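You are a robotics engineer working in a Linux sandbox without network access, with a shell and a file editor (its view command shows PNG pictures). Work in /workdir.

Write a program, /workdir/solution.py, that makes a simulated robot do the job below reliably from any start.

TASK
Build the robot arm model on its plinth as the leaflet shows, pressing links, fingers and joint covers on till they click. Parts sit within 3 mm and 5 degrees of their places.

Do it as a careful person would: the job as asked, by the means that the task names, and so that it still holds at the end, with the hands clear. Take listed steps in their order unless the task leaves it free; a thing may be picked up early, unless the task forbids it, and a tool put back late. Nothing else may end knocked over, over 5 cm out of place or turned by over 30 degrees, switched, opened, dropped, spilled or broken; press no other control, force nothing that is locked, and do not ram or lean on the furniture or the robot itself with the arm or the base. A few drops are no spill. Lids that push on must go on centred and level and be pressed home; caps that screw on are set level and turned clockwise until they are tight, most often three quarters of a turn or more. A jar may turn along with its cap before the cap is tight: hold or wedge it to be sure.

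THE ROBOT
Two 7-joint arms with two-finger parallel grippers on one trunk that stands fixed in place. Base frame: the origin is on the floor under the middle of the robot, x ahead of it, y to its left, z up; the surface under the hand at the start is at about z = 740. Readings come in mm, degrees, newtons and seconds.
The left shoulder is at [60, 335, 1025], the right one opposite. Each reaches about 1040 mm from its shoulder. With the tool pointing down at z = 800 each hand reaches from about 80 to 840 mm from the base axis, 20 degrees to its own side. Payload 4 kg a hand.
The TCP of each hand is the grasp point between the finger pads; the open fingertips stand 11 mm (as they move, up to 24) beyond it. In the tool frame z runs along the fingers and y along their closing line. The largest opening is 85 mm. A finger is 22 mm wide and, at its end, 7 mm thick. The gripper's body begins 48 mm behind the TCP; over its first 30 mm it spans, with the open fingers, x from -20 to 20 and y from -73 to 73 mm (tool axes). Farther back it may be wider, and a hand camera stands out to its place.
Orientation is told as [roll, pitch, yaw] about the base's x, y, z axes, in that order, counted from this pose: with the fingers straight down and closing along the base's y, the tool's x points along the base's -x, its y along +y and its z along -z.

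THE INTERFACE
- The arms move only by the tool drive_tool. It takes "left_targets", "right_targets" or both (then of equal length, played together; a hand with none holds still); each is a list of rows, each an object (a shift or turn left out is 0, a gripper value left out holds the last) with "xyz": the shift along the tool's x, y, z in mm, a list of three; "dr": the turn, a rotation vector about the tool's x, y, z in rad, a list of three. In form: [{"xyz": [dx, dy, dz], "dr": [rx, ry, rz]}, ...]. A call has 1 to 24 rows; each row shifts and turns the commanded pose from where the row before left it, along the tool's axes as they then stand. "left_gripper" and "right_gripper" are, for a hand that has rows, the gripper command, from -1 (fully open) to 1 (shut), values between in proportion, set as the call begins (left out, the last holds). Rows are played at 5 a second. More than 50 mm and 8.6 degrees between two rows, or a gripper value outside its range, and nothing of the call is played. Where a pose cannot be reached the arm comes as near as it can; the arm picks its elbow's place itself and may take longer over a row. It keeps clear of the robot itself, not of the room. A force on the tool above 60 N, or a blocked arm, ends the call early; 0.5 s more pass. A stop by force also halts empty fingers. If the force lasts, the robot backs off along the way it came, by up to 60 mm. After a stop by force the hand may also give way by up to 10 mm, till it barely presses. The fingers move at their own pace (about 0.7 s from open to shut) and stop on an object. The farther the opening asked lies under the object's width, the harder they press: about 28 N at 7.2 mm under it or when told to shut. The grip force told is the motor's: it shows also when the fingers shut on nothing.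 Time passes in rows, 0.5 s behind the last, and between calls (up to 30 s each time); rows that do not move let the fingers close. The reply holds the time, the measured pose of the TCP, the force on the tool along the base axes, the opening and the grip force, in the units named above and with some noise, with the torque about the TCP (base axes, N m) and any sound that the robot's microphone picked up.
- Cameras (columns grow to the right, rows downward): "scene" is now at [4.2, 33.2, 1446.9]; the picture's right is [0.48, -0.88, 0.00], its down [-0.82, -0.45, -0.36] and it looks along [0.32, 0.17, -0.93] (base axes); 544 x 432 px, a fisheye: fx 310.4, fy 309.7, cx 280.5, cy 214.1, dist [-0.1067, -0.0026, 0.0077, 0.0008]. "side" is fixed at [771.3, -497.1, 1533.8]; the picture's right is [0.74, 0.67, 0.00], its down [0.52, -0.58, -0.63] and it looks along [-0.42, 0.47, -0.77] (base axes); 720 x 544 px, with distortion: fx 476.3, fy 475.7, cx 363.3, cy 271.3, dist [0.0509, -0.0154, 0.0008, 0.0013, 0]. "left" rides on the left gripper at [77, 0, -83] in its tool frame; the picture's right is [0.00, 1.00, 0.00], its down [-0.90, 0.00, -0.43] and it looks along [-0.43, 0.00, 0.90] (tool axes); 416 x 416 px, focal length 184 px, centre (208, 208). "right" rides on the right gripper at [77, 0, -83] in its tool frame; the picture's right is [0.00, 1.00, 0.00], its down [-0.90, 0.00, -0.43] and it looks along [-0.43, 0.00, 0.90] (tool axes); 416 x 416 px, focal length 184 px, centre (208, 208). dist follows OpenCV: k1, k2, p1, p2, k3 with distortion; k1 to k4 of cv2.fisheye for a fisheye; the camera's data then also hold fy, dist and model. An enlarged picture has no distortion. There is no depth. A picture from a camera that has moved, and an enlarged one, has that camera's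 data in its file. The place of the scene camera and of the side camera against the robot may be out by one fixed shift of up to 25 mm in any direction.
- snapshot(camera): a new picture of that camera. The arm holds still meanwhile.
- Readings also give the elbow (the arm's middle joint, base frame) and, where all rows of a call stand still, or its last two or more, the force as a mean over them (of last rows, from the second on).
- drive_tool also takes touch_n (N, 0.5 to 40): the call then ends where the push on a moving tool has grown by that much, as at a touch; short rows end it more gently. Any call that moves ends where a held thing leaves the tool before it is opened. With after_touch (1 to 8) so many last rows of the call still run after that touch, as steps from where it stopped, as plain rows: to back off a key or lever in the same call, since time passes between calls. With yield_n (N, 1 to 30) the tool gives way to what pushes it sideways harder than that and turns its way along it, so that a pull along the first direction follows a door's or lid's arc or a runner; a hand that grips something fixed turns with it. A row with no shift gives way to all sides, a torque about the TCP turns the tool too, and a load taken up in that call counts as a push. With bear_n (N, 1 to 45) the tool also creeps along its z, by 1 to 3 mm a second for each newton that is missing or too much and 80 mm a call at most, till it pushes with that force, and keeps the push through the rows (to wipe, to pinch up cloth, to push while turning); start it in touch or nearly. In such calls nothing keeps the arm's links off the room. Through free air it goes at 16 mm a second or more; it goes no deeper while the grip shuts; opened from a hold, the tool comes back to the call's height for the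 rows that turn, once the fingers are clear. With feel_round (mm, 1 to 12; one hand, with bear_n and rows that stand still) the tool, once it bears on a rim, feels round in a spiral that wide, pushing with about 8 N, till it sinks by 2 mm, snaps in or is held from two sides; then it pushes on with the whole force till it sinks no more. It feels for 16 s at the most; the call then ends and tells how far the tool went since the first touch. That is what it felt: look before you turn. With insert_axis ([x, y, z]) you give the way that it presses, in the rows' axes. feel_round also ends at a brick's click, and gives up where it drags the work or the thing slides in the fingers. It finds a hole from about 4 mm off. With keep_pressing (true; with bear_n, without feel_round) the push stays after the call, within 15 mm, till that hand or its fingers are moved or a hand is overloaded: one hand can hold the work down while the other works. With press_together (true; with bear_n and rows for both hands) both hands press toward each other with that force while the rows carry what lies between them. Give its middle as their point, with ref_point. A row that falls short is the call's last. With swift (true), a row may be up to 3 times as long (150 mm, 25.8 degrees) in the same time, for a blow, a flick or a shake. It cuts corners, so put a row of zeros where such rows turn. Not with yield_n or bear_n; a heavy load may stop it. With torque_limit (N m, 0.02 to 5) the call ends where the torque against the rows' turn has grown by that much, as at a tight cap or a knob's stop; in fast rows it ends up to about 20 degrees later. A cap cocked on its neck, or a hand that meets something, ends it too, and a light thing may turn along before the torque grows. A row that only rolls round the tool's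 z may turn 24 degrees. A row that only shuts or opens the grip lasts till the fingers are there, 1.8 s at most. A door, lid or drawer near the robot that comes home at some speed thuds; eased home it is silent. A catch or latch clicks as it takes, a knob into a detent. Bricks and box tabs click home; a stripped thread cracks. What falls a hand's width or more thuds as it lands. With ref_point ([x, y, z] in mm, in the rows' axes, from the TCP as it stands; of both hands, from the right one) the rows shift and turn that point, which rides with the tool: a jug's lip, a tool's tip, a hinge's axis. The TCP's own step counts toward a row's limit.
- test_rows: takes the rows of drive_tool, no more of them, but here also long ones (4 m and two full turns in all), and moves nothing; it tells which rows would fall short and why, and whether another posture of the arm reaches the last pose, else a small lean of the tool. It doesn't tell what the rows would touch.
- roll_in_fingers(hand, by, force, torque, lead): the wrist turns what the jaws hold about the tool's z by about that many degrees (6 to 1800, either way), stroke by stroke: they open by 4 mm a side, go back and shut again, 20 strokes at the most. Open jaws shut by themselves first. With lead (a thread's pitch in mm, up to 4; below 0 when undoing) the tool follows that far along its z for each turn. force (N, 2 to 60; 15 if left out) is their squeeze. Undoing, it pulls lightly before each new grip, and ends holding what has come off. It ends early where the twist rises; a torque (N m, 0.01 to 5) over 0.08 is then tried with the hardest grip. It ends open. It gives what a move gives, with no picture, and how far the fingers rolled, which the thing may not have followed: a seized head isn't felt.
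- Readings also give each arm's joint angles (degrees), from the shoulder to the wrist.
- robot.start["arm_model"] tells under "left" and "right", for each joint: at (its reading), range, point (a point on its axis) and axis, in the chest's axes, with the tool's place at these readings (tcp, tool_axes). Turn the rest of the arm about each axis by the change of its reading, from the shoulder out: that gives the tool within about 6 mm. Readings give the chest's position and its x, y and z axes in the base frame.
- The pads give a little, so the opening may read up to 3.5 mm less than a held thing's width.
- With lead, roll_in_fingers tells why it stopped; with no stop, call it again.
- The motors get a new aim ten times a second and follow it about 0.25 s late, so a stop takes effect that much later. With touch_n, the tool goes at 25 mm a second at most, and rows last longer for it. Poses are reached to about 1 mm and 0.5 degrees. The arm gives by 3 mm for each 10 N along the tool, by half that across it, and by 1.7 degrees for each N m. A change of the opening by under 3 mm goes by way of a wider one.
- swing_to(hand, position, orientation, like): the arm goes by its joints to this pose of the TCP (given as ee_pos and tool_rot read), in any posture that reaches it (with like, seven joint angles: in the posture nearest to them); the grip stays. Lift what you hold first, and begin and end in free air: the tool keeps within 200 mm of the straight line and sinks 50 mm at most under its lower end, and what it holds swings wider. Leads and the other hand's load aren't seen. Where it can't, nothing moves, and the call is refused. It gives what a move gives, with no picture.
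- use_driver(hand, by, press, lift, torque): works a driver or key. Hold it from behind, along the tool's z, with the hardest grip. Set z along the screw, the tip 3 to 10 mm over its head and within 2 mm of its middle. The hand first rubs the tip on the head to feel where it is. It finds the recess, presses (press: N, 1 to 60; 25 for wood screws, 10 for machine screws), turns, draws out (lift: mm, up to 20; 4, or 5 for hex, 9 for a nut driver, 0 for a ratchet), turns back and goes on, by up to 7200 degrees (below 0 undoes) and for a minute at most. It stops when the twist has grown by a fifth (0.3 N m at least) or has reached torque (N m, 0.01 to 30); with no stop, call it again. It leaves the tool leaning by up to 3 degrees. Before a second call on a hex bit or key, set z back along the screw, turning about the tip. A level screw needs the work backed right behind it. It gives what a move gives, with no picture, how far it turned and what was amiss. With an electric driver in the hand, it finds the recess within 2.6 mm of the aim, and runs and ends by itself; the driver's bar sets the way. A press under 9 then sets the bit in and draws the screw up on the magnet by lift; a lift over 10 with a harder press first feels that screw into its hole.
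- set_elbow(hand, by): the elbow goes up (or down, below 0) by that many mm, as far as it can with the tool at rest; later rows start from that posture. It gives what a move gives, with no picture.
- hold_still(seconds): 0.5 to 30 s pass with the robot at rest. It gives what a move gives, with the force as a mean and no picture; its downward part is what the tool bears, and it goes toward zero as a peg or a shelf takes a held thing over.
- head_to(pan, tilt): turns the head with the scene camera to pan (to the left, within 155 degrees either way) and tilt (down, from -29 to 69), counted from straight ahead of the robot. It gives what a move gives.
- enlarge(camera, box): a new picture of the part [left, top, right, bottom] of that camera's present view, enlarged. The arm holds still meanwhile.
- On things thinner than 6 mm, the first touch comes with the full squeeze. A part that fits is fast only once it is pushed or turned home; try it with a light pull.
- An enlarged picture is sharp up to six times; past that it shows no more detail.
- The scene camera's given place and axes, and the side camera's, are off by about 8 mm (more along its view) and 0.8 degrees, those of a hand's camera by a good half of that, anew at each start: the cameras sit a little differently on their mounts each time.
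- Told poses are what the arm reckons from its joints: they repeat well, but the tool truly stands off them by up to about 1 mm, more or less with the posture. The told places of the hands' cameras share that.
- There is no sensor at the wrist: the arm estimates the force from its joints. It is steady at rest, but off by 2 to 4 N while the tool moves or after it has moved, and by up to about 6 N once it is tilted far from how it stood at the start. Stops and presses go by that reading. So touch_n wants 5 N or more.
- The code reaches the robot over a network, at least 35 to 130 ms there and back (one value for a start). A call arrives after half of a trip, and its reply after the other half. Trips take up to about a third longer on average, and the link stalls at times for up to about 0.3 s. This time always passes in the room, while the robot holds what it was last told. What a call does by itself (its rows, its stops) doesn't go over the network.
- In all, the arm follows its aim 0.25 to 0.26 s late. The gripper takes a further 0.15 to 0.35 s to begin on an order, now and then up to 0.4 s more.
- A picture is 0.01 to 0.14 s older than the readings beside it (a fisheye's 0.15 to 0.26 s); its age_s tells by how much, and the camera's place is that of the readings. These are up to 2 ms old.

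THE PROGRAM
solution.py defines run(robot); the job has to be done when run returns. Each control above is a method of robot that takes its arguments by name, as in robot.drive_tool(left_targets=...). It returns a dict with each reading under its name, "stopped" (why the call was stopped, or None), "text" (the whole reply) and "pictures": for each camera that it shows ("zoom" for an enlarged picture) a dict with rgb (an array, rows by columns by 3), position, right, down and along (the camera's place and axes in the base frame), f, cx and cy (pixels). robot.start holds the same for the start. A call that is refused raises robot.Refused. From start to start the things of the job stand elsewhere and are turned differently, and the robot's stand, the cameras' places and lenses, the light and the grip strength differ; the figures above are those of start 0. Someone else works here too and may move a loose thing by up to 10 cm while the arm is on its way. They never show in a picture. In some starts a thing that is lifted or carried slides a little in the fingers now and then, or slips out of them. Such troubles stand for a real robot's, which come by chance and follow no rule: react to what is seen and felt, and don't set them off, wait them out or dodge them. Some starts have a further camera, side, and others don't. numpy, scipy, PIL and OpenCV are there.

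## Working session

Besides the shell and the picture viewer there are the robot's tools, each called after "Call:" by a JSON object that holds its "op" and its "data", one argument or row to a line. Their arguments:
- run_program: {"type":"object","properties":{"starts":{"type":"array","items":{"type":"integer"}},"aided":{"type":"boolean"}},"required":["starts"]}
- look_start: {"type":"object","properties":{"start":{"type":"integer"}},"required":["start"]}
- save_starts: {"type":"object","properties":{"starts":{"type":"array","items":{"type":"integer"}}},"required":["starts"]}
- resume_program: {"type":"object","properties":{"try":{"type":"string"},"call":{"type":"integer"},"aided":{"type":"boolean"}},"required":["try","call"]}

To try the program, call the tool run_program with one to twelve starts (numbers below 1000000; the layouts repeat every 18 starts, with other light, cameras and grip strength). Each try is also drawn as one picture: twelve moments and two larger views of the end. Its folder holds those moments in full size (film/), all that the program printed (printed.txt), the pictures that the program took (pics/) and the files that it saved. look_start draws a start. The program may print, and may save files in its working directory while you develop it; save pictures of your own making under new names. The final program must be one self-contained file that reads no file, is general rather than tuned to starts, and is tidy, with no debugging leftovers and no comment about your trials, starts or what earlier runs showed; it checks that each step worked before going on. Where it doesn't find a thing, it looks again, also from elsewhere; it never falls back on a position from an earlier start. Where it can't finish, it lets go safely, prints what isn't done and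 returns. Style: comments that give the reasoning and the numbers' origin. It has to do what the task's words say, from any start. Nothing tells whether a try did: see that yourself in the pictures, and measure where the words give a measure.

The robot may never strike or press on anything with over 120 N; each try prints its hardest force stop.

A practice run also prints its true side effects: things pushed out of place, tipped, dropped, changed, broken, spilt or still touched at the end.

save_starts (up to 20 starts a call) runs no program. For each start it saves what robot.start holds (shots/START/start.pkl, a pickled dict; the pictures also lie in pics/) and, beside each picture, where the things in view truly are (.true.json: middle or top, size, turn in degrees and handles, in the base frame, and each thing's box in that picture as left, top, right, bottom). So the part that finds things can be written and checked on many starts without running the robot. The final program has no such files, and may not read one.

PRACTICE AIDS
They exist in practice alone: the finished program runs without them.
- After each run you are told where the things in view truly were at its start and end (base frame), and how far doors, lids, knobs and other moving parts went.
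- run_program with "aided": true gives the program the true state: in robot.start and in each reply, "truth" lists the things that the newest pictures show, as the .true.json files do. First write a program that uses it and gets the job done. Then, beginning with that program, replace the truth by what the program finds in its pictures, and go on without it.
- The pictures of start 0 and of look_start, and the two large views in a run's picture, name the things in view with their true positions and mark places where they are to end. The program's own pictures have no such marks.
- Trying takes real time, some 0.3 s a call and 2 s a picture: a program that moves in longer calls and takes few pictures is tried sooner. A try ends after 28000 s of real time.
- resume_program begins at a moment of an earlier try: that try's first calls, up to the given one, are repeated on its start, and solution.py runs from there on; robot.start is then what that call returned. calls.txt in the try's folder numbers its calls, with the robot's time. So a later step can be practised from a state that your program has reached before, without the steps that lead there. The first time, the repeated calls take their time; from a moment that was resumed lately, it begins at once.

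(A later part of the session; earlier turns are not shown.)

```bash
cd /workdir; cat src/b_parts.py; ls runs | tail -30
```

```text
# --------------------------------------------------------------------------------------
# The kit
#
# Sizes are those of the parts, measured in enlarged pictures. A part's frame has its origin
# in the mouth of its socket, x to the model's right, y up in the finished model and z out of
# its face, so a part that lies pegs up has z up and its origin on the table.
# --------------------------------------------------------------------------------------

def circle(x, y, radius, n=48):
    a = np.arange(n) * 2 * np.pi / n
    return np.c_[x + radius * np.cos(a), y + radius * np.sin(a)]


def hull(*points):
    points = np.vstack(points)
    return points[cv2.convexHull(points.astype(np.float32), returnPoints=False)[:, 0]]


def prism(outline, z0, z1, chamfer=0.0):
    """The corners of a convex prism with chamfered ends."""
    along = unit(np.roll(outline, -1, 0) - outline)
    inward = np.c_[-along[:, 1], along[:, 0]]
    before = np.roll(inward, 1, 0)
    end = outline + chamfer * (inward + before) / (1 + np.sum(inward * before, 1))[:, None]
    rings = ((end, z0), (outline, z0 + chamfer), (outline, z1 - chamfer), (end, z1))
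    return np.vstack([np.c_[ring, np.full(len(ring), z)] for ring, z in rings])


def box(x, y, z):
    return np.array(list(itertools.product(x, y, z)), float)


def surface(piece, gap=5.0):
    """Points at most about gap mm apart over a piece, taken as a prism along z."""
    outline = hull(piece[:, :2]).astype(np.float32)
    low, high = piece.min(0), piece.max(0)
    x, y, z = (np.linspace(a, b, int((b - a) / gap) + 2) for a, b in zip(low, high))
    flat = [p for p in itertools.product(x, y) if cv2.pointPolygonTest(outline, p, False) >= 0]
    for a, b in zip(outline, np.roll(outline, -1, 0)):
        flat += list(np.linspace(a, b, int(np.linalg.norm(b - a) / gap) + 1, endpoint=False))
    return np.array([(*p, h) for p in flat for h in z[[0, -1]]])


class Kind:
    """A part's colour and shape: convex pieces, the plate first; pegs are (x, y, radius, length)."""

    def __init__(self, name, colour, outline, thick, pegs=(), more=(), foot=0.0):
        self.name, self.colour, self.thick, self.pegs = name, colour, thick, pegs
        self.solid = [prism(outline, foot, thick, min(0.7, thick - foot)), *more]
        self.pieces = self.solid + [prism(circle(x, y, r, 16), thick, thick + length)
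                                    for x, y, r, length in pegs]
        self.corners = np.vstack(self.pieces)
        self.points = np.vstack([surface(piece) for piece in self.pieces])
        self.middle = np.r_[(self.corners.min(0) + self.corners.max(0))[:2] / 2, (foot + thick) / 2]
        self.radius = np.linalg.norm((self.corners - self.middle)[:, :2], axis=1).max()

    def peg_length(self, at):
        return next(length for x, y, _, length in self.pegs if (x, y) == at)


def rounded(xs, ys, radius):
    return hull(*(circle(x, y, radius) for x in xs for y in ys))


ELBOW = (-35, 92)                       # from the shoulder, on the upper arm
WRIST = (108, 22)                       # from the elbow, on the forearm
KNUCKLES = ((-17, -35), (17, -35))      # from the wrist, on the gripper body
FOOTPRINT = np.array([75, 56])          # half the plinth's length and width
HOLE = (-18, 26)                        # the middle of the plinth's hole; its label is at -y
TENON = np.vstack([box((-16, 16), (-70.8, -52), (0,)), box((-12, 12), (-70.8, -52), (20,)),
                   box((-14.6, 14.6), (-72,), (1.2,)), box((-11, 11), (-72,), (18.8,))])

PLINTH = Kind("plinth", "grey", rounded((-63, 63), (-44, 44), 12), 26)
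LABEL = Kind("plinth's label", "yellow", hull(box((-56, 56), (-50, -32), (0,))[:, :2]), 26, foot=26)
POST = Kind("shoulder post", "green", hull(circle(0, 0, 25.9), [(-23, -52), (23, -52)]), 20,
            [(0, 0, 10, 11)], [TENON])
UPPER = Kind("upper arm", "blue", hull(circle(0, 0, 23.9), circle(*ELBOW, 19.9)), 16,
             [(*ELBOW, 8.5, 10), (0, 0, 7.5, 7)])
FORE = Kind("forearm", "green", hull(circle(0, 0, 19.9), circle(*WRIST, 15.9)), 14,
            [(*WRIST, 7, 9), (0, 0, 7, 7)])
BODY = Kind("gripper body", "blue", hull(circle(0, 0, 15.95), rounded((-23, 23), (-41, -29), 4)), 14,
            [(*KNUCKLES[0], 4.8, 8), (*KNUCKLES[1], 4.8, 8), (0, 0, 6, 7)])
FINGER = Kind("finger", "orange", hull(circle(0, 0, 9), circle(0, -40, 4)), 12)
LARGE, MEDIUM, SMALL = (Kind(f"{size} cover", "grey", hull(circle(0, 0, radius)), 11)
                        for size, radius in (("large", 19), ("medium", 16), ("small", 13)))
COVERS = (LARGE, MEDIUM, SMALL)
KINDS = (POST, UPPER, FORE, BODY, FINGER, *COVERS)


class Thing:
    """A part at a pose."""

    def __init__(self, kind, T=np.eye(4)):
        self.kind, self.T = kind, T

    def middle(self):
        return apply(self.T, self.kind.middle)

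    def corners(self):
        return apply(self.T, self.kind.corners)

    def pieces(self):
        return [apply(self.T, piece) for piece in self.kind.pieces]

    def points(self):
        return apply(self.T, self.kind.points)

    def tilt(self):
        """0 degrees when its face is up, 90 on its edge, 180 face down."""
        return slant(self.T[:3, 2])


# --------------------------------------------------------------------------------------
# The hand, and ways to hold the parts
# --------------------------------------------------------------------------------------

def tip_length(opening):
    """How far the fingertips stand beyond the TCP (11 mm open, 24 mm shut; their link swings)."""
    return float(np.interp(opening, [0, 20, 40, 60, 85], [24, 24, 22.6, 19.1, 11.2]))


def finger_boxes(opening):
    """Boxes (x, y and z ranges in the tool frame) round the pads, then round the links behind them.

    The pads and the body's front are as the task gives them; the links are as the pictures show.
    """
    tip, half = tip_length(opening), opening / 2
    one = np.array([((-11, 11), (half, half + 7.5), (tip - 38, tip)),
                    ((-11, 11), (half + 7, half + 15), (tip - 50, tip - 14)),
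                    ((-20, 20), (half - 4, half + 15), (-48, tip - 38)),
                    ((-14, 14), (half + 15, half + 33), (-48, tip - 44)),
                    ((-20, 20), (0, 73), (-78, -48))])
    other = one.copy()
    other[:, 1] = -one[:, 1, ::-1]
    return np.stack([one, other], 1).reshape(-1, 3, 2)


# The rest of the hand, as seen in pictures: the gripper's housing, the camera, the wrist's visor.
HAND = np.array([((-62, 40), (-45, 45), (-145, -70)),
                 ((0, 93), (-16, 16), (-110, -68)),
                 ((0, 88), (-47, 47), (-195, -145))], float)
LIMBS = np.array([47, 54, 57, 57])      # radii of the wrist, the forearm, the upper arm and its base
STEEPEST = 60                           # degrees from upright; beyond that the hand meets the table


def from_hand(points, opening):
    """How far each point (tool frame) is from the hand."""
    boxes = np.vstack([finger_boxes(opening), HAND])
    outside = (np.maximum(np.maximum(low[:, None] - along, along - high[:, None]), 0)
               for along, (low, high) in zip(points.T, boxes.transpose(1, 2, 0)))
    return np.sqrt(sum(part ** 2 for part in outside).min(0))


def undersides(T, opening):
    """The height of the lowest corner of each of the hand's boxes, the two pads first."""
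    return T[2, 3] + (np.vstack([finger_boxes(opening), HAND]) * T[2, :3, None]).min(2).sum(1)


def across(kind, at, side):
    """A frame in the middle between two pads that close on the part's sides, and their distance."""
    frame = shift(*at, 0) @ turn(Z, side)
    x, y, _ = apply(inv(frame), kind.points).T
    y = y[np.abs(x) <= 11]          # a pad is 22 mm wide
    return frame @ shift(0, (y.max() + y.min()) / 2, 0), np.ptp(y)


class Grip:
    """The tool's pose G in a part's frame, the part's width there, and the opening to come with.

    A play of 8 mm a side takes up what a camera's word and the arm are off by, with room to spare.
    """

    def __init__(self, G, width, play=16.0, rank=0):
        self.G, self.width, self.opening = G, width, min(width + play, 85)
        self.rank = rank        # the lower, the safer

    def back(self, T):
        """The way the open hand comes from and leaves by, with the part at T."""
        return -(T @ self.G)[:3, 2]


class Hold(Grip):
    """A grip on a part that lies face up: where, with the camera toward which side, leaning how far.

    The lean is about the closing line, toward the camera, so the pads stay flat on the part's
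    sides. The fingertips end lift mm over the part's back: they touch neither the table nor,
    later, the part that it is pressed on.
    """

    def __init__(self, kind, at, side, lean=0, width=None, lift=2.0, **rest):
        frame, width = (shift(*at, 0) @ turn(Z, side), width) if width else across(kind, at, side)
        self.side, self.lean = side, lean
        low_corner = 11 * np.sin(np.radians(abs(lean)))     # of a pad that is 22 mm wide
        # The tips go lean / 6 mm past the point, which keeps the pads' middles on it.
        super().__init__(frame @ shift(-lean / 6, 0, lift + low_corner) @ turn(Y, lean) @ turn(X, 180)
                         @ shift(0, 0, -tip_length(width - 2)), width, **rest)

    def back(self, T):
        return Z


def direction(v):
    return np.degrees(np.arctan2(v[1], v[0]))


# For building, a part is held at its socket, so that the push goes straight through the grip.
# The three low joints get a lean, which lifts the level arm clear of what lies on the table.
# Each entry is (point, side, lean), as Hold takes them.
BUILD = {POST: ((0, -2), 90, 15), UPPER: ((-1, 3), direction(ELBOW), 15),
         FORE: ((4, 1), direction(WRIST), 0), BODY: ((0, -14.5), 180, 0), FINGER: ((0, -3), 90, 0),
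         LARGE: ((0, 0), 90, 8), MEDIUM: ((0, 0), 90, 0), SMALL: ((0, 0), 90, 0)}


# For carrying, it is held near its middle where there is room; each entry is (point, side).
CARRY = {POST: [((0, -8), 90)],
         UPPER: [(np.multiply(ELBOW, share), direction(ELBOW)) for share in (0.45, 0.1, 0.9)],
         FORE: [(np.multiply(WRIST, share), direction(WRIST)) for share in (0.45, 0.1, 0.9)],
         BODY: [((0, -14.5), 0), ((0, -35), 90)],
         FINGER: [((0, -8), 90), ((0, -17), 0), ((0, -8), 60), ((0, -8), 120)],
         **{kind: [((0, 0), side) for side in range(0, 180, 30)] for kind in COVERS}}


def carrying_holds(kind):
    """The holds for moving a part about the table, the upright ones first."""
    if kind is PLINTH:      # too wide for the jaws, but the wall between its hole and its back is not
        return [Hold(kind, (HOLE[0], 46), side, lean, width=20, lift=12, play=6)
                for lean in (0, -12) for side in (0, 180)]
    holds = [Hold(kind, at, side + back, lean, rank=rank * (kind not in COVERS))
             for lean in (0, -20, 20, -35, -48) for rank, (at, side) in enumerate(CARRY[kind]) for back in (0, 180)]
    # A part with no room beside it is taken by a peg, the pads in line with its weight.
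    return holds + [Hold(kind, (x, y), direction(kind.middle - (x, y, 0)) + side, width=2 * radius,
                         lift=kind.thick + 1, play=10)
                    for x, y, radius, _ in kind.pegs[:1] for side in (90, 270)]


def pinches(thing, play):
    """Grips on a part however it lies: on its sides or on face and back, from wherever is open."""
    kind, floor, found = thing.kind, thing.corners()[:, 2].min(), []
    lines = [(frame @ shift(0, 0, kind.thick / 2), width)
             for frame, width in (across(kind, *grip) for grip in CARRY[kind])]
    lines.append((shift(kind.middle) @ turn(X, 90), kind.thick))
    for rank, (frame, width) in enumerate(lines):
        tip = tip_length(width - 2)
        for angle, back in itertools.product(range(0, 360, 6), (0, 180)):
            T = thing.T @ frame @ turn(Y, angle) @ turn(Z, back)
            # The closing line has to be fairly level, since no finger gets under a part.
            if slant(-T[:3, 2]) > STEEPEST or slant(T[:3, 1] * np.sign(T[2, 1])) < 55:
                continue
            depth = 9       # of the tips past the line: the pads then bear on it with their full width
            if rank == len(lines) - 1:      # face and back: only 17 mm in from the edge, to let it lean far
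                x, _, z = apply(inv(T), thing.points()).T
                depth = min(depth, 17 + z[np.abs(x) < 6].min())
            T = T @ shift(0, 0, depth - tip)
            up = unit(Z - T[:3, 1] * T[2, 1])       # along the pads
            # The pads stay 3 mm over the floor; raised by more than half their width, they would miss.
            rise = max(floor + 3 - undersides(T, width + play)[:2].min(), 0) / up[2]
            grip = Grip(inv(thing.T) @ shift(up * rise) @ T, width, play, rank * (kind not in COVERS))
            if rise < 12.5 and from_hand(apply(inv(grip.G), kind.points), grip.opening).min() > play / 5:
                found.append(grip)
    return found


def tipped(kind, grip, degrees):
    """The pose of a face-up part after it is tipped up by so much, toward an upright hand."""
    toward = unit(-grip.G[:3, 2] * (1, 1, 0) + 1e-6 * X)
    far_edge = shift(toward * (kind.corners @ toward).min())
    T = far_edge @ turn(np.cross(toward, Z), degrees) @ inv(far_edge)
    return shift(0, 0, -apply(T, kind.corners)[:, 2].min()) @ T


class Step:
    """A step of the leaflet: a part, its seat in the plinth's frame, and the step that bears it."""

    def __init__(self, kind, host=None, at=(0, 0), name=None):
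        self.kind, self.host, self.name = kind, host, name or kind.name
        self.hold = Hold(kind, *BUILD[kind])
        if host is None:    # upright in the hole, its shoulders on the plinth, its peg to the label
            self.seat = shift(HOLE[0], HOLE[1] + POST.thick / 2, PLINTH.thick + 52) @ turn(X, 90)
        else:
            self.seat = host.seat @ shift(*at, host.kind.thick)
        self.way = -Z if host is None else Y        # the way it goes in, in the plinth's frame
        self.depth = 20 if host is None else host.kind.peg_length(at)       # of the tenon or the peg
        # The rearmost part on the joint's axis is the one to brace.
        self.backing = host.host if host and host.host and at == (0, 0) else host


def leaflet():
    post = Step(POST)
    upper = Step(UPPER, post)
    fore = Step(FORE, upper, ELBOW)
    body = Step(BODY, fore, WRIST)
    fingers = [Step(FINGER, body, at, f"{which} finger") for at, which in zip(KNUCKLES, ("inner", "outer"))]
    return [post, upper, fore, body, *fingers, Step(SMALL, body), Step(MEDIUM, fore), Step(LARGE, upper)]


STEPS = leaflet()
024_start18
025_start18
026_start18
027_start30
027_start36
028_start2
029_start38
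029_start40
029_start41
029_start42
029_start44
029_start45
029_start46
029_start49
029_start50
029_start51
029_start52
029_start53
030_start54
030_start55
030_start56
030_start57
030_start58
030_start59
030_start60
030_start61
030_start62
030_start63
030_start64
030_start65
```

```bash
cd /workdir; grep -n "PRESS\|STEP\|TROUBLE\|LOAD\|MODEL\|HOME" runs/030_start56/log.txt | head -70 | cut -c1-200; cat src/h_look.py
```

```text
166:STEP shoulder post
201:LOAD shoulder post 0.99 [-2.69  0.    0.61] [0.06 2.16 0.06] 
203:LOAD shoulder post 1.0 [ 0.41 -0.2  -0.04] [ 0.12  0.14 -0.03] 
204:MODEL 2 1.0 [499.9  -29.8  739.61] [0.33 0.03] -179.92 
212:PRESS -10.0 short 9.3 push 2.3 [] side [ 8.85 -0.46 -2.77]
214:PRESS -1.0 short 0.8 push 1.5 [] side [ 0.75 -0.17 -0.19]
216:PRESS 0.5 short -0.0 push 1.7 [] side [-0.05 -0.27 -0.05]
218:PRESS 2.0 short -1.3 push 5.2 [] side [-1.29 -0.28  0.33]
220:PRESS 3.5 short -1.3 push 6.5 [] side [-1.29 -0.28  0.33]
222:PRESS 5.0 short -1.4 push 9.3 [] side [-1.3  -0.28  0.64]
227:MODEL 1 0.98 [500.32 -29.11 738.82] [-0.08  0.09] 179.82 
228:HOME shoulder post 1.0
229:STEP upper arm
246:LOAD upper arm 0.95 [-0.78 -0.81 -0.37] [0.03 0.08 0.04] 
248:LOAD upper arm 0.89 [ 0.36  0.37 -0.05] [-0.06 -0.32 -0.35] 
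249:MODEL 2 0.96 [500.2  -29.42 738.73] [-0.23  0.2 ] 179.84 
261:PRESS -5.5 short 5.2 push -0.8 [] side [-0.85  0.19 -5.11]
263:PRESS -1.0 short 1.1 push 0.8 [] side [-0.07  0.39 -1.08]
265:PRESS 0.5 short -0.1 push 2.2 [] side [ 0.67  0.33 -0.03]
267:PRESS 2.0 short -0.6 push 2.9 ['snap'] side [0.81 0.01 0.45]
273:MODEL 1 0.69 [501.06 -30.17 738.38] [1.69 0.62] 179.07 
274:HOME upper arm 0.99
275:STEP forearm
293:LOAD forearm 0.9 [2.54 0.79 0.46] [ 0.2  -5.5  -0.03] 
295:LOAD forearm 0.9 [ 0.14  0.05 -0.91] [ 0.21 -0.47 -0.13] 
296:MODEL 4 0.89 [501.57 -31.07 738.39] [1.76 0.77] 179.67 
305:PRESS -5.0 short 6.5 push 4.5 [] side [-0.03 -0.21 -6.5 ]
307:PRESS -1.0 short 4.3 push 8.5 [] side [-0.79 -0.66 -4.46]
311:TROUBLE 2 left arm: stopped in row 4 (left hand): the held thing left the tool; the commanded pose is now the measured one
321:TROUBLE 2 the forearm slipped out of the fingers
354:STEP forearm
385:TROUBLE 2 the fingers met something on the way down to the forearm
420:STEP forearm
428:TROUBLE 2 the fingers met something on the way down to the forearm
462:STEP forearm
470:TROUBLE 2 the fingers met something on the way down to the forearm
504:STEP forearm
512:TROUBLE 2 the fingers met something on the way down to the forearm
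546:STEP forearm
554:TROUBLE 2 the fingers met something on the way down to the forearm
588:STEP forearm
596:TROUBLE 2 the fingers met something on the way down to the forearm
631:STEP forearm
639:TROUBLE 2 the fingers met something on the way down to the forearm
673:STEP forearm
681:TROUBLE 2 the fingers met something on the way down to the forearm
715:STEP forearm
723:TROUBLE 2 the fingers met something on the way down to the forearm
757:STEP forearm
767:TROUBLE 2 the fingers met something on the way down to the forearm
802:STEP forearm
810:TROUBLE 2 the fingers met something on the way down to the forearm
844:STEP forearm
855:TROUBLE 2 the fingers met something on the way down to the forearm
889:STEP forearm
897:TROUBLE 2 the fingers met something on the way down to the forearm
933:STEP forearm
941:TROUBLE 2 the fingers met something on the way down to the forearm
976:STEP forearm
985:TROUBLE 2 the fingers met something on the way down to the forearm
1020:STEP forearm
1028:TROUBLE 2 the fingers met something on the way down to the forearm


# --------------------------------------------------------------------------------------
# Looking round
# --------------------------------------------------------------------------------------

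class Surveyor:
    """Keeps the room's description true to what the cameras show."""

    def __init__(self, robot):
        self.rig, self.room = Rig(robot), Room()
        self.arms = (self.rig.left, self.rig.right)
        self.head_offset = np.zeros(3)      # from the head camera's told place to its real one

    def travel(self, arm, goal, q=None):
        Space(self.room, arm).travel(goal, q)

    def park(self, *arms):
        for arm in arms:
            if apart(arm.now(), self.room.parking(arm))[0] > 10:
                self.travel(arm, self.room.parking(arm))

    def overview(self):
        """The table from above, joined from six enlargements that overlap."""
        self.park(*self.arms)
        if np.abs(np.subtract(self.rig.reading["head pan, tilt"], (0, 60))).max() > 1:
            self.rig.call("head_to", pan=0, tilt=60)
            self.rig.call("hold_still", seconds=0.5)        # its pictures are up to 0.26 s old
        # Boxes of 160 px are about three times enlarged, and take in the table from edge to edge.
        tiles = [self.rig.call("enlarge", camera="scene", box=[u, v, u + 160, v + 160])["pictures"]["zoom"]
                 for v in (60, 195) for u in (60, 192, 324)]
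        return top_view(tiles, self.head_offset)

    def map_tall_things(self):
        """Each hand looks ahead from high over the table, from four places 3 cm apart."""
        points = []
        for arm in self.arms:
            side = arm.chain.side
            first = tool_pose((400, 130 * side, self.room.level + 310), (0, 50, 180))
            self.travel(arm, first)
            views = []
            for outward, up in ((0, 0), (30, 0), (60, 10), (60, 45)):
                arm.go(shift(0, outward * side, up) @ first, rest=2)
                views.append(arm.view())
            points.append(stereo_points(views))
            self.park(arm)
        self.room.set_obstacles(tall_things(np.vstack(points), self.room.level), self.room.low)

    def views_all_over(self):
        """The head's view of the table; then the hands' views of it, from the likeliest place on."""
        room = self.room
        yield self.overview()
        spots = box((300, 490, 680), (-380, -190, 0, 190, 380), (room.level,))
        for spot in sorted([room.lost_at, *spots], key=lambda spot: np.linalg.norm(spot - room.lost_at)):
            spot = np.r_[spot[:2], room.level]
            for arm in self.arms[::1 if spot[1] > 0 else -1] if room.inside(spot) > 0 else ():
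                space = Space(room, arm, parked=True)
                poses = (self.camera_pose(arm, spot, 380, yaw, lean) for lean in (8, 30) for yaw in range(0, 360, 45))
                T = next((T for T in poses if space.reach(T, 85, 35) is not None), None)
                if T is not None:
                    yield self.view_from(arm, T, spot, 170)
                    break

    def view_from(self, arm, T, spot, radius):
        self.park(arm.other())
        self.travel(arm, T)
        arm.go(arm.aim, opening=85)
        return arm.view(spot[None], radius)

    def find_plinth(self, views):
        """Finds the plinth by its label. A pose known from close by stands if the views agree with it."""
        room = self.room
        around = room.tall + [piece for thing in room.model()[1:] for piece in thing.pieces()]
        for view in views:
            for T in plinth_sightings(view, room.level, around, room.plinth.T if room.built else None):
                if not room.plinth or np.any(np.greater(apart(T, room.plinth.T), (5, 4))):
                    room.plinth = Thing(PLINTH, levelled(T, room.level))
                return
        if not room.built:      # the model may hide its own label
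            raise Lost("the plinth is not to be seen")

    def survey(self, top):
        """Finds the parts in the head's view, as they were laid out: flat and face up."""
        room = self.room
        room.loose = []
        for _, thing in sightings(top, KINDS, room.level, room.tall + room.pieces()):
            if thing.kind in room.missing() and room.inside(thing.middle()) > 0:
                room.loose.append(thing)
        room.set_obstacles(room.tall, low_things(top, room.level, room.tall + room.pieces()))
        log('SURVEY', [(t.kind.name[:6], *t.middle()[:2].round().tolist()) for t in room.loose], 'MISSING', [k.name for k in room.missing()], len(room.tall), len(room.low))  #DEV

    def camera_pose(self, arm, target, distance, yaw, lean, aside=(0, 0, 0)):
        """The tool's pose for looking at the target; a lean of 25 degrees has the tool upright."""
        camera = (shift(target) @ turn(Z, yaw) @ turn(Y, -lean) @ pose(np.array([Y, X, -Z]).T)
                  @ shift(0, 0, -distance) @ shift(aside))
        return camera @ inv(arm.camera())

    def calibration_poses(self, arm, target):
        """Long shifts without a turn show how the camera is turned; turns show where it sits."""
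        space = Space(self.room, arm)

        def reached(yaw, lean, asides=((0, 0, 0),)):
            poses = [self.camera_pose(arm, target, 230, yaw, lean, aside) for aside in asides]
            return [(T, q) for T in poses if (q := space.reach(T, 85, 35)) is not None]

        yaws = range(0, 360, 30)
        cross = ((0, 0, 20), (-130, 30, 0), (0, 170, -100), (130, 30, 0))
        chosen = max((reached(yaw, lean, cross) for lean in (25, 0, 48) for yaw in yaws), key=len)
        turned = [pair for lean in (25, -8, 52) for yaw in yaws for pair in reached(yaw, lean)]
        if len(chosen) < 3 or len(turned) < 4:
            raise Trouble(f"the {arm.name} camera cannot look at the plinth")
        for _ in range(4):
            unlike = [min(apart(T, other)[1] + 150 * np.linalg.norm(T[:3, 2] - other[:3, 2])
                          for other, _ in chosen) for T, _ in turned]
            chosen.append(turned.pop(int(np.argmax(unlike))))
        return chosen[:-4] + sorted(chosen[-4:], key=lambda pair: abs(pair[1][6] - chosen[0][1][6]))

    def calibrate(self, arm):
        """Finds how the hand's camera really sits: the plinth's label has to come out at the same
        place from all sides. Returns the plinth's pose, which gives the table's height."""
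        room, label, found = self.room, Thing(LABEL, self.room.plinth.T), []
        for T, q in self.calibration_poses(arm, label.middle()):
            self.travel(arm, T, q)
            arm.go(arm.aim, rest=1)
            if not found:           # the head camera's word is good to some 4 cm only
                view = arm.view(label.corners(), 90)
                label.T = next(plinth_sightings(view, room.level, room.tall, label.T), label.T)
            view = arm.view(label.corners(), 20)
            T, score = fit([Thing(LABEL)], label.T, [view], spread_of(8, (1, 1, 2)), 14.0)
            log('LABEL', round(score, 2), to_six(inv(label.T) @ T)[:3]); show('label', [view], [Thing(LABEL, T)])  #DEV
            if score > 0.6:
                found.append((view, *match(view, T, LABEL, 0.5)[:3]))
        if len(found) < 6:          # of eight; fewer would not tell the camera's turn from its shift
            raise Trouble("the plinth's label is not where it was")
        prior = levelled(label.T, room.level)

        def misses(d):
            T, error, *arm_errors = map(from_six, d.reshape(-1, 6))
            return np.concatenate([
                np.sum((view.project(apply(prior @ T, points), view.told @ error @ own) - edges) * normals, 1)
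                for own, (view, points, normals, edges) in zip(arm_errors, found)])

        # The plinth lies level; the mount is off by about 5 mm and 0.5 degrees, the arm by under 1 mm.
        spread = np.r_[spread_of(20, (0.02, 0.02, 5)), spread_of(6, 0.6), np.tile(spread_of(0.4, 0.07), len(found))]
        d = np.zeros(len(spread))
        for cut in (200, 50, 12, 4):
            d = solve_robustly(misses, d, spread, cut)
        log('CAL', arm.name, len(found), d[6:9], np.degrees(d[9:12]), 'level', round(room.level + d[2], 2), 'miss', np.percentile(np.abs(misses(d)), (50, 90)), 'own', np.abs(d / spread)[12:].reshape(-1, 6).max(0), check(self, Thing(PLINTH, prior @ from_six(d[:6]))), round(heading(prior @ from_six(d[:6])), 1))  #DEV
        if np.percentile(np.abs(misses(d)), 90) > 3 or np.abs(d / spread).max() > 6:
            raise Trouble("the views of the plinth's label disagree")
        arm.mount_error = from_six(d[6:12])
        self.park(arm)
        return prior @ from_six(d[:6])

    def get_bearings(self):
        """Maps the room, and brings the three cameras to agree about the plinth."""
        room, top = self.room, self.overview()
        room.outline, room.plinth = table_outline(top, room.level), None
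        self.map_tall_things()
        self.find_plinth(itertools.chain([top], self.views_all_over()))
        self.survey(top)
        room.plinth.T = levelled(self.calibrate(self.rig.right), room.level)
        room.plinth.T = self.calibrate(self.rig.left)
        room.level = room.plinth.T[2, 3]
        top = self.overview()
        for T in plinth_sightings(top, room.level, room.tall, room.plinth.T):
            T, score = fit([Thing(LABEL)], T, [top], spread_of((5, 5, 30), (0.2, 0.2, 3)), 3.0)
            offset = self.head_offset + apply(room.plinth.T, LABEL.middle) - apply(T, LABEL.middle)
            if score > 0.6 and np.linalg.norm(offset) < 70:     # twice the task's 25 + 8 mm
                self.head_offset, top.T = offset, shift(offset) @ top.told
                break
        else:
            raise Trouble("the cameras disagree about the plinth")
        room.outline = table_outline(top, room.level)
        self.survey(top)
        log('BEARINGS', offset, room.level)  #DEV

    def look_at(self, arm, thing):
        """Sets a lying part's pose from the hand's camera; returns how far it was from the old one."""
        room, old = self.room, thing.T
        around = room.tall + [piece for other in room.model() if other is not thing for piece in other.pieces()]
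        for margin in (22, 130):        # it may have been moved by up to 10 cm
            view = arm.view(thing.corners(), margin)
            if thing is room.plinth:
                poses = list(plinth_sightings(view, room.level, room.tall, old))
            else:
                kinds = [kind for kind in KINDS if kind.colour == thing.kind.colour]
                twins = [other.middle() for other in room.loose if other.kind is thing.kind and other is not thing]
                poses = [seen.T for _, seen in sightings(view, kinds, room.level, around)
                         if seen.kind is thing.kind
                         and all(np.linalg.norm(seen.middle() - twin) > 15 for twin in twins)]
            if poses:
                thing.T = levelled(poses[0], room.level)
                if thing.kind in COVERS:
                    thing.T[:3, :3] = old[:3, :3]
                moved = np.linalg.norm(thing.corners() - apply(old, thing.kind.corners), axis=1).max()
                log('LOOK', thing.kind.name, margin, thing.middle(), round(heading(thing.T), 1), 'moved', round(moved, 1), check(self, thing))  #DEV
                return moved
        room.forget(thing)
        raise Trouble(f"the {thing.kind.name} is not where it was")

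    def model_view(self, arm, points=None):
        """A picture of the model, or of these points of it; a held part hides some of it."""
        if points is None:
            things = self.room.model()
            points = np.vstack([thing.corners() for thing in things[1:] or [Thing(LABEL, things[0].T)]])
        view = arm.view(points, 12)
        if arm.load:
            view.hidden += [apply(arm.now(), piece) for piece in arm.load.pieces()]
        return view

    def find_model(self, views):
        """Sets the model's pose from the edges of its coloured parts, or of the label before any.

        The post stands loose in its hole and leans by some 2 degrees under the parts' weight. The
        plinth's frame is taken to lean with it, so that the seats keep their places in that frame.
        """
        room, foot = self.room, shift(*HOLE, PLINTH.thick - 10)
        parts = [Thing(step.kind, inv(foot) @ step.seat) for step in room.built if step.kind not in COVERS]
        around = [piece for thing in room.loose + room.model() for piece in thing.pieces()
                  if thing in room.loose or thing.kind in COVERS]
        if parts:
            around.append(apply(room.plinth.T @ STEPS[0].seat, TENON))
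        spread = spread_of((6, 6, 2), (1.5, 0.6, 2) if parts else (0.15, 0.15, 2))
        parts = parts or [Thing(LABEL, inv(foot))]
        for reach in (6.0, 14.0):
            T, score = fit(parts, room.plinth.T @ foot, views, spread, reach, around,
                           levelled(room.plinth.T @ foot, room.level + foot[2, 3]))
            if score > 0.6:
                break
        log('MODEL', len(views), round(score, 2), (T @ inv(foot))[:3, 3], np.degrees(rotvec(inv(levelled(T, 0)) @ T))[:2], round(heading(T), 2), check(self, Thing(parts[-1].kind if room.built else PLINTH, T @ parts[-1].T)))  #DEV
        show('model', views, [Thing(p.kind, T @ p.T) for p in parts], around)  #DEV
        if score > 0.45:        # shadows take up to a third off a true fit
            room.plinth.T = T @ inv(foot)
        return score > 0.45

    def find_load(self, arm):
        """Sets the held part's pose in the tool. It may slide and spin between the pads, no more."""
        load, tool = arm.load, arm.now()
        view = arm.view(apply(tool, load.corners()), 10)
        around = [piece for thing in self.room.things() for piece in thing.pieces()
                  if thing.kind.colour == load.kind.colour]
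        T, score = fit([load], tool, [view], spread_of((2, 1, 2), (0.3, 2, 0.7)), 5.0, around)
        log('LOAD', load.kind.name, round(score, 2), (d := to_six(inv(tool) @ T))[:3], np.degrees(d[3:]), check(self, Thing(load.kind, T @ load.T)))  #DEV
        show('load', [view], [Thing(load.kind, T @ load.T)], around)  #DEV
        if score > 0.5:
            load.T = inv(tool) @ T @ load.T
        return score > 0.5

    def views_of(self, spot, radius):
        """Pictures of a spot from four sides, taken from well over whatever may stand there."""
        room, choices = self.room, []
        points = room.points()
        points = points[(points[:, 2] > spot[2] + 12) & (np.linalg.norm(points - spot, axis=1) > 25)]
        for arm in self.arms:
            space, poses = Space(room, arm, parked=True), []
            for lean, yaw in itertools.product((35, 52, -20), range(0, 360, 30)):
                T = self.camera_pose(arm, spot, 290 if lean > 40 else 240, yaw, lean)
                eye = (T @ arm.camera())[:3, 3]
                if to_segment(points, spot, eye).min(initial=99) > 12 and (q := space.reach(T, 85, 25)) is not None:
                    poses.append((unit(eye - spot), T, q))
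            chosen = poses[:1]
            while 0 < len(chosen) < min(4, len(poses)):
                chosen.append(min(poses, key=lambda new: max(new[0] @ old[0] for old in chosen)))
            if chosen:
                choices.append((np.var([way for way, _, _ in chosen], axis=0).sum(), arm, chosen))
        _, arm, chosen = max(choices, key=lambda choice: choice[0], default=(0, None, []))
        return [self.view_from(arm, T, spot, radius) for _, T, _ in sorted(chosen, key=lambda pose: pose[2][6])]

    def examine(self, spot, colour):
        """Looks closely at a spot for a missing part of that colour, and notes how it lies."""
        room = self.room
        kinds = [kind for kind in KINDS if kind.colour == colour and kind in room.missing()]
        spot = np.r_[spot[:2], room.floor(spot) + 12]
        views = self.views_of(spot, max(kind.radius for kind in kinds) + 40)
        thing = identify(views, kinds, spot, room) if len(views) > 1 else None
        examined(self, views, kinds, spot, thing)  #DEV
        if thing:
            if room.lies_flat(thing):
                thing.T = levelled(thing.T, room.level)
            room.loose.append(thing)

    def suspect_spots(self, colour):
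        """Where a missing part of that colour may be, the likeliest places first."""
        room, tried = self.room, []
        for n, view in enumerate(self.views_all_over()):
            spots = list(stray_spots(view, colour, room))
            if colour == "grey" and n == 1:     # no wide view shows a cover on the plinth, which is as dark
                spots += list(apply(room.plinth.T, box((-38, 38), (-28, 28), (0,))))
            log('STRAYS', colour, n, [s[:2].round().tolist() for s in spots])  #DEV
            for spot in sorted(spots, key=lambda spot: np.linalg.norm(spot - room.lost_at))[:6]:
                if all(np.linalg.norm((spot - other)[:2]) > 15 for other in tried):
                    tried.append(spot)
                    yield spot

    def search(self):
        """Looks for the missing parts till they are found, or the whole table has been seen."""
        for colour in sorted({kind.colour for kind in self.room.missing()}):
            for spot in self.suspect_spots(colour):
                self.examine(spot, colour)
                if all(kind.colour != colour for kind in self.room.missing()):
                    break
```

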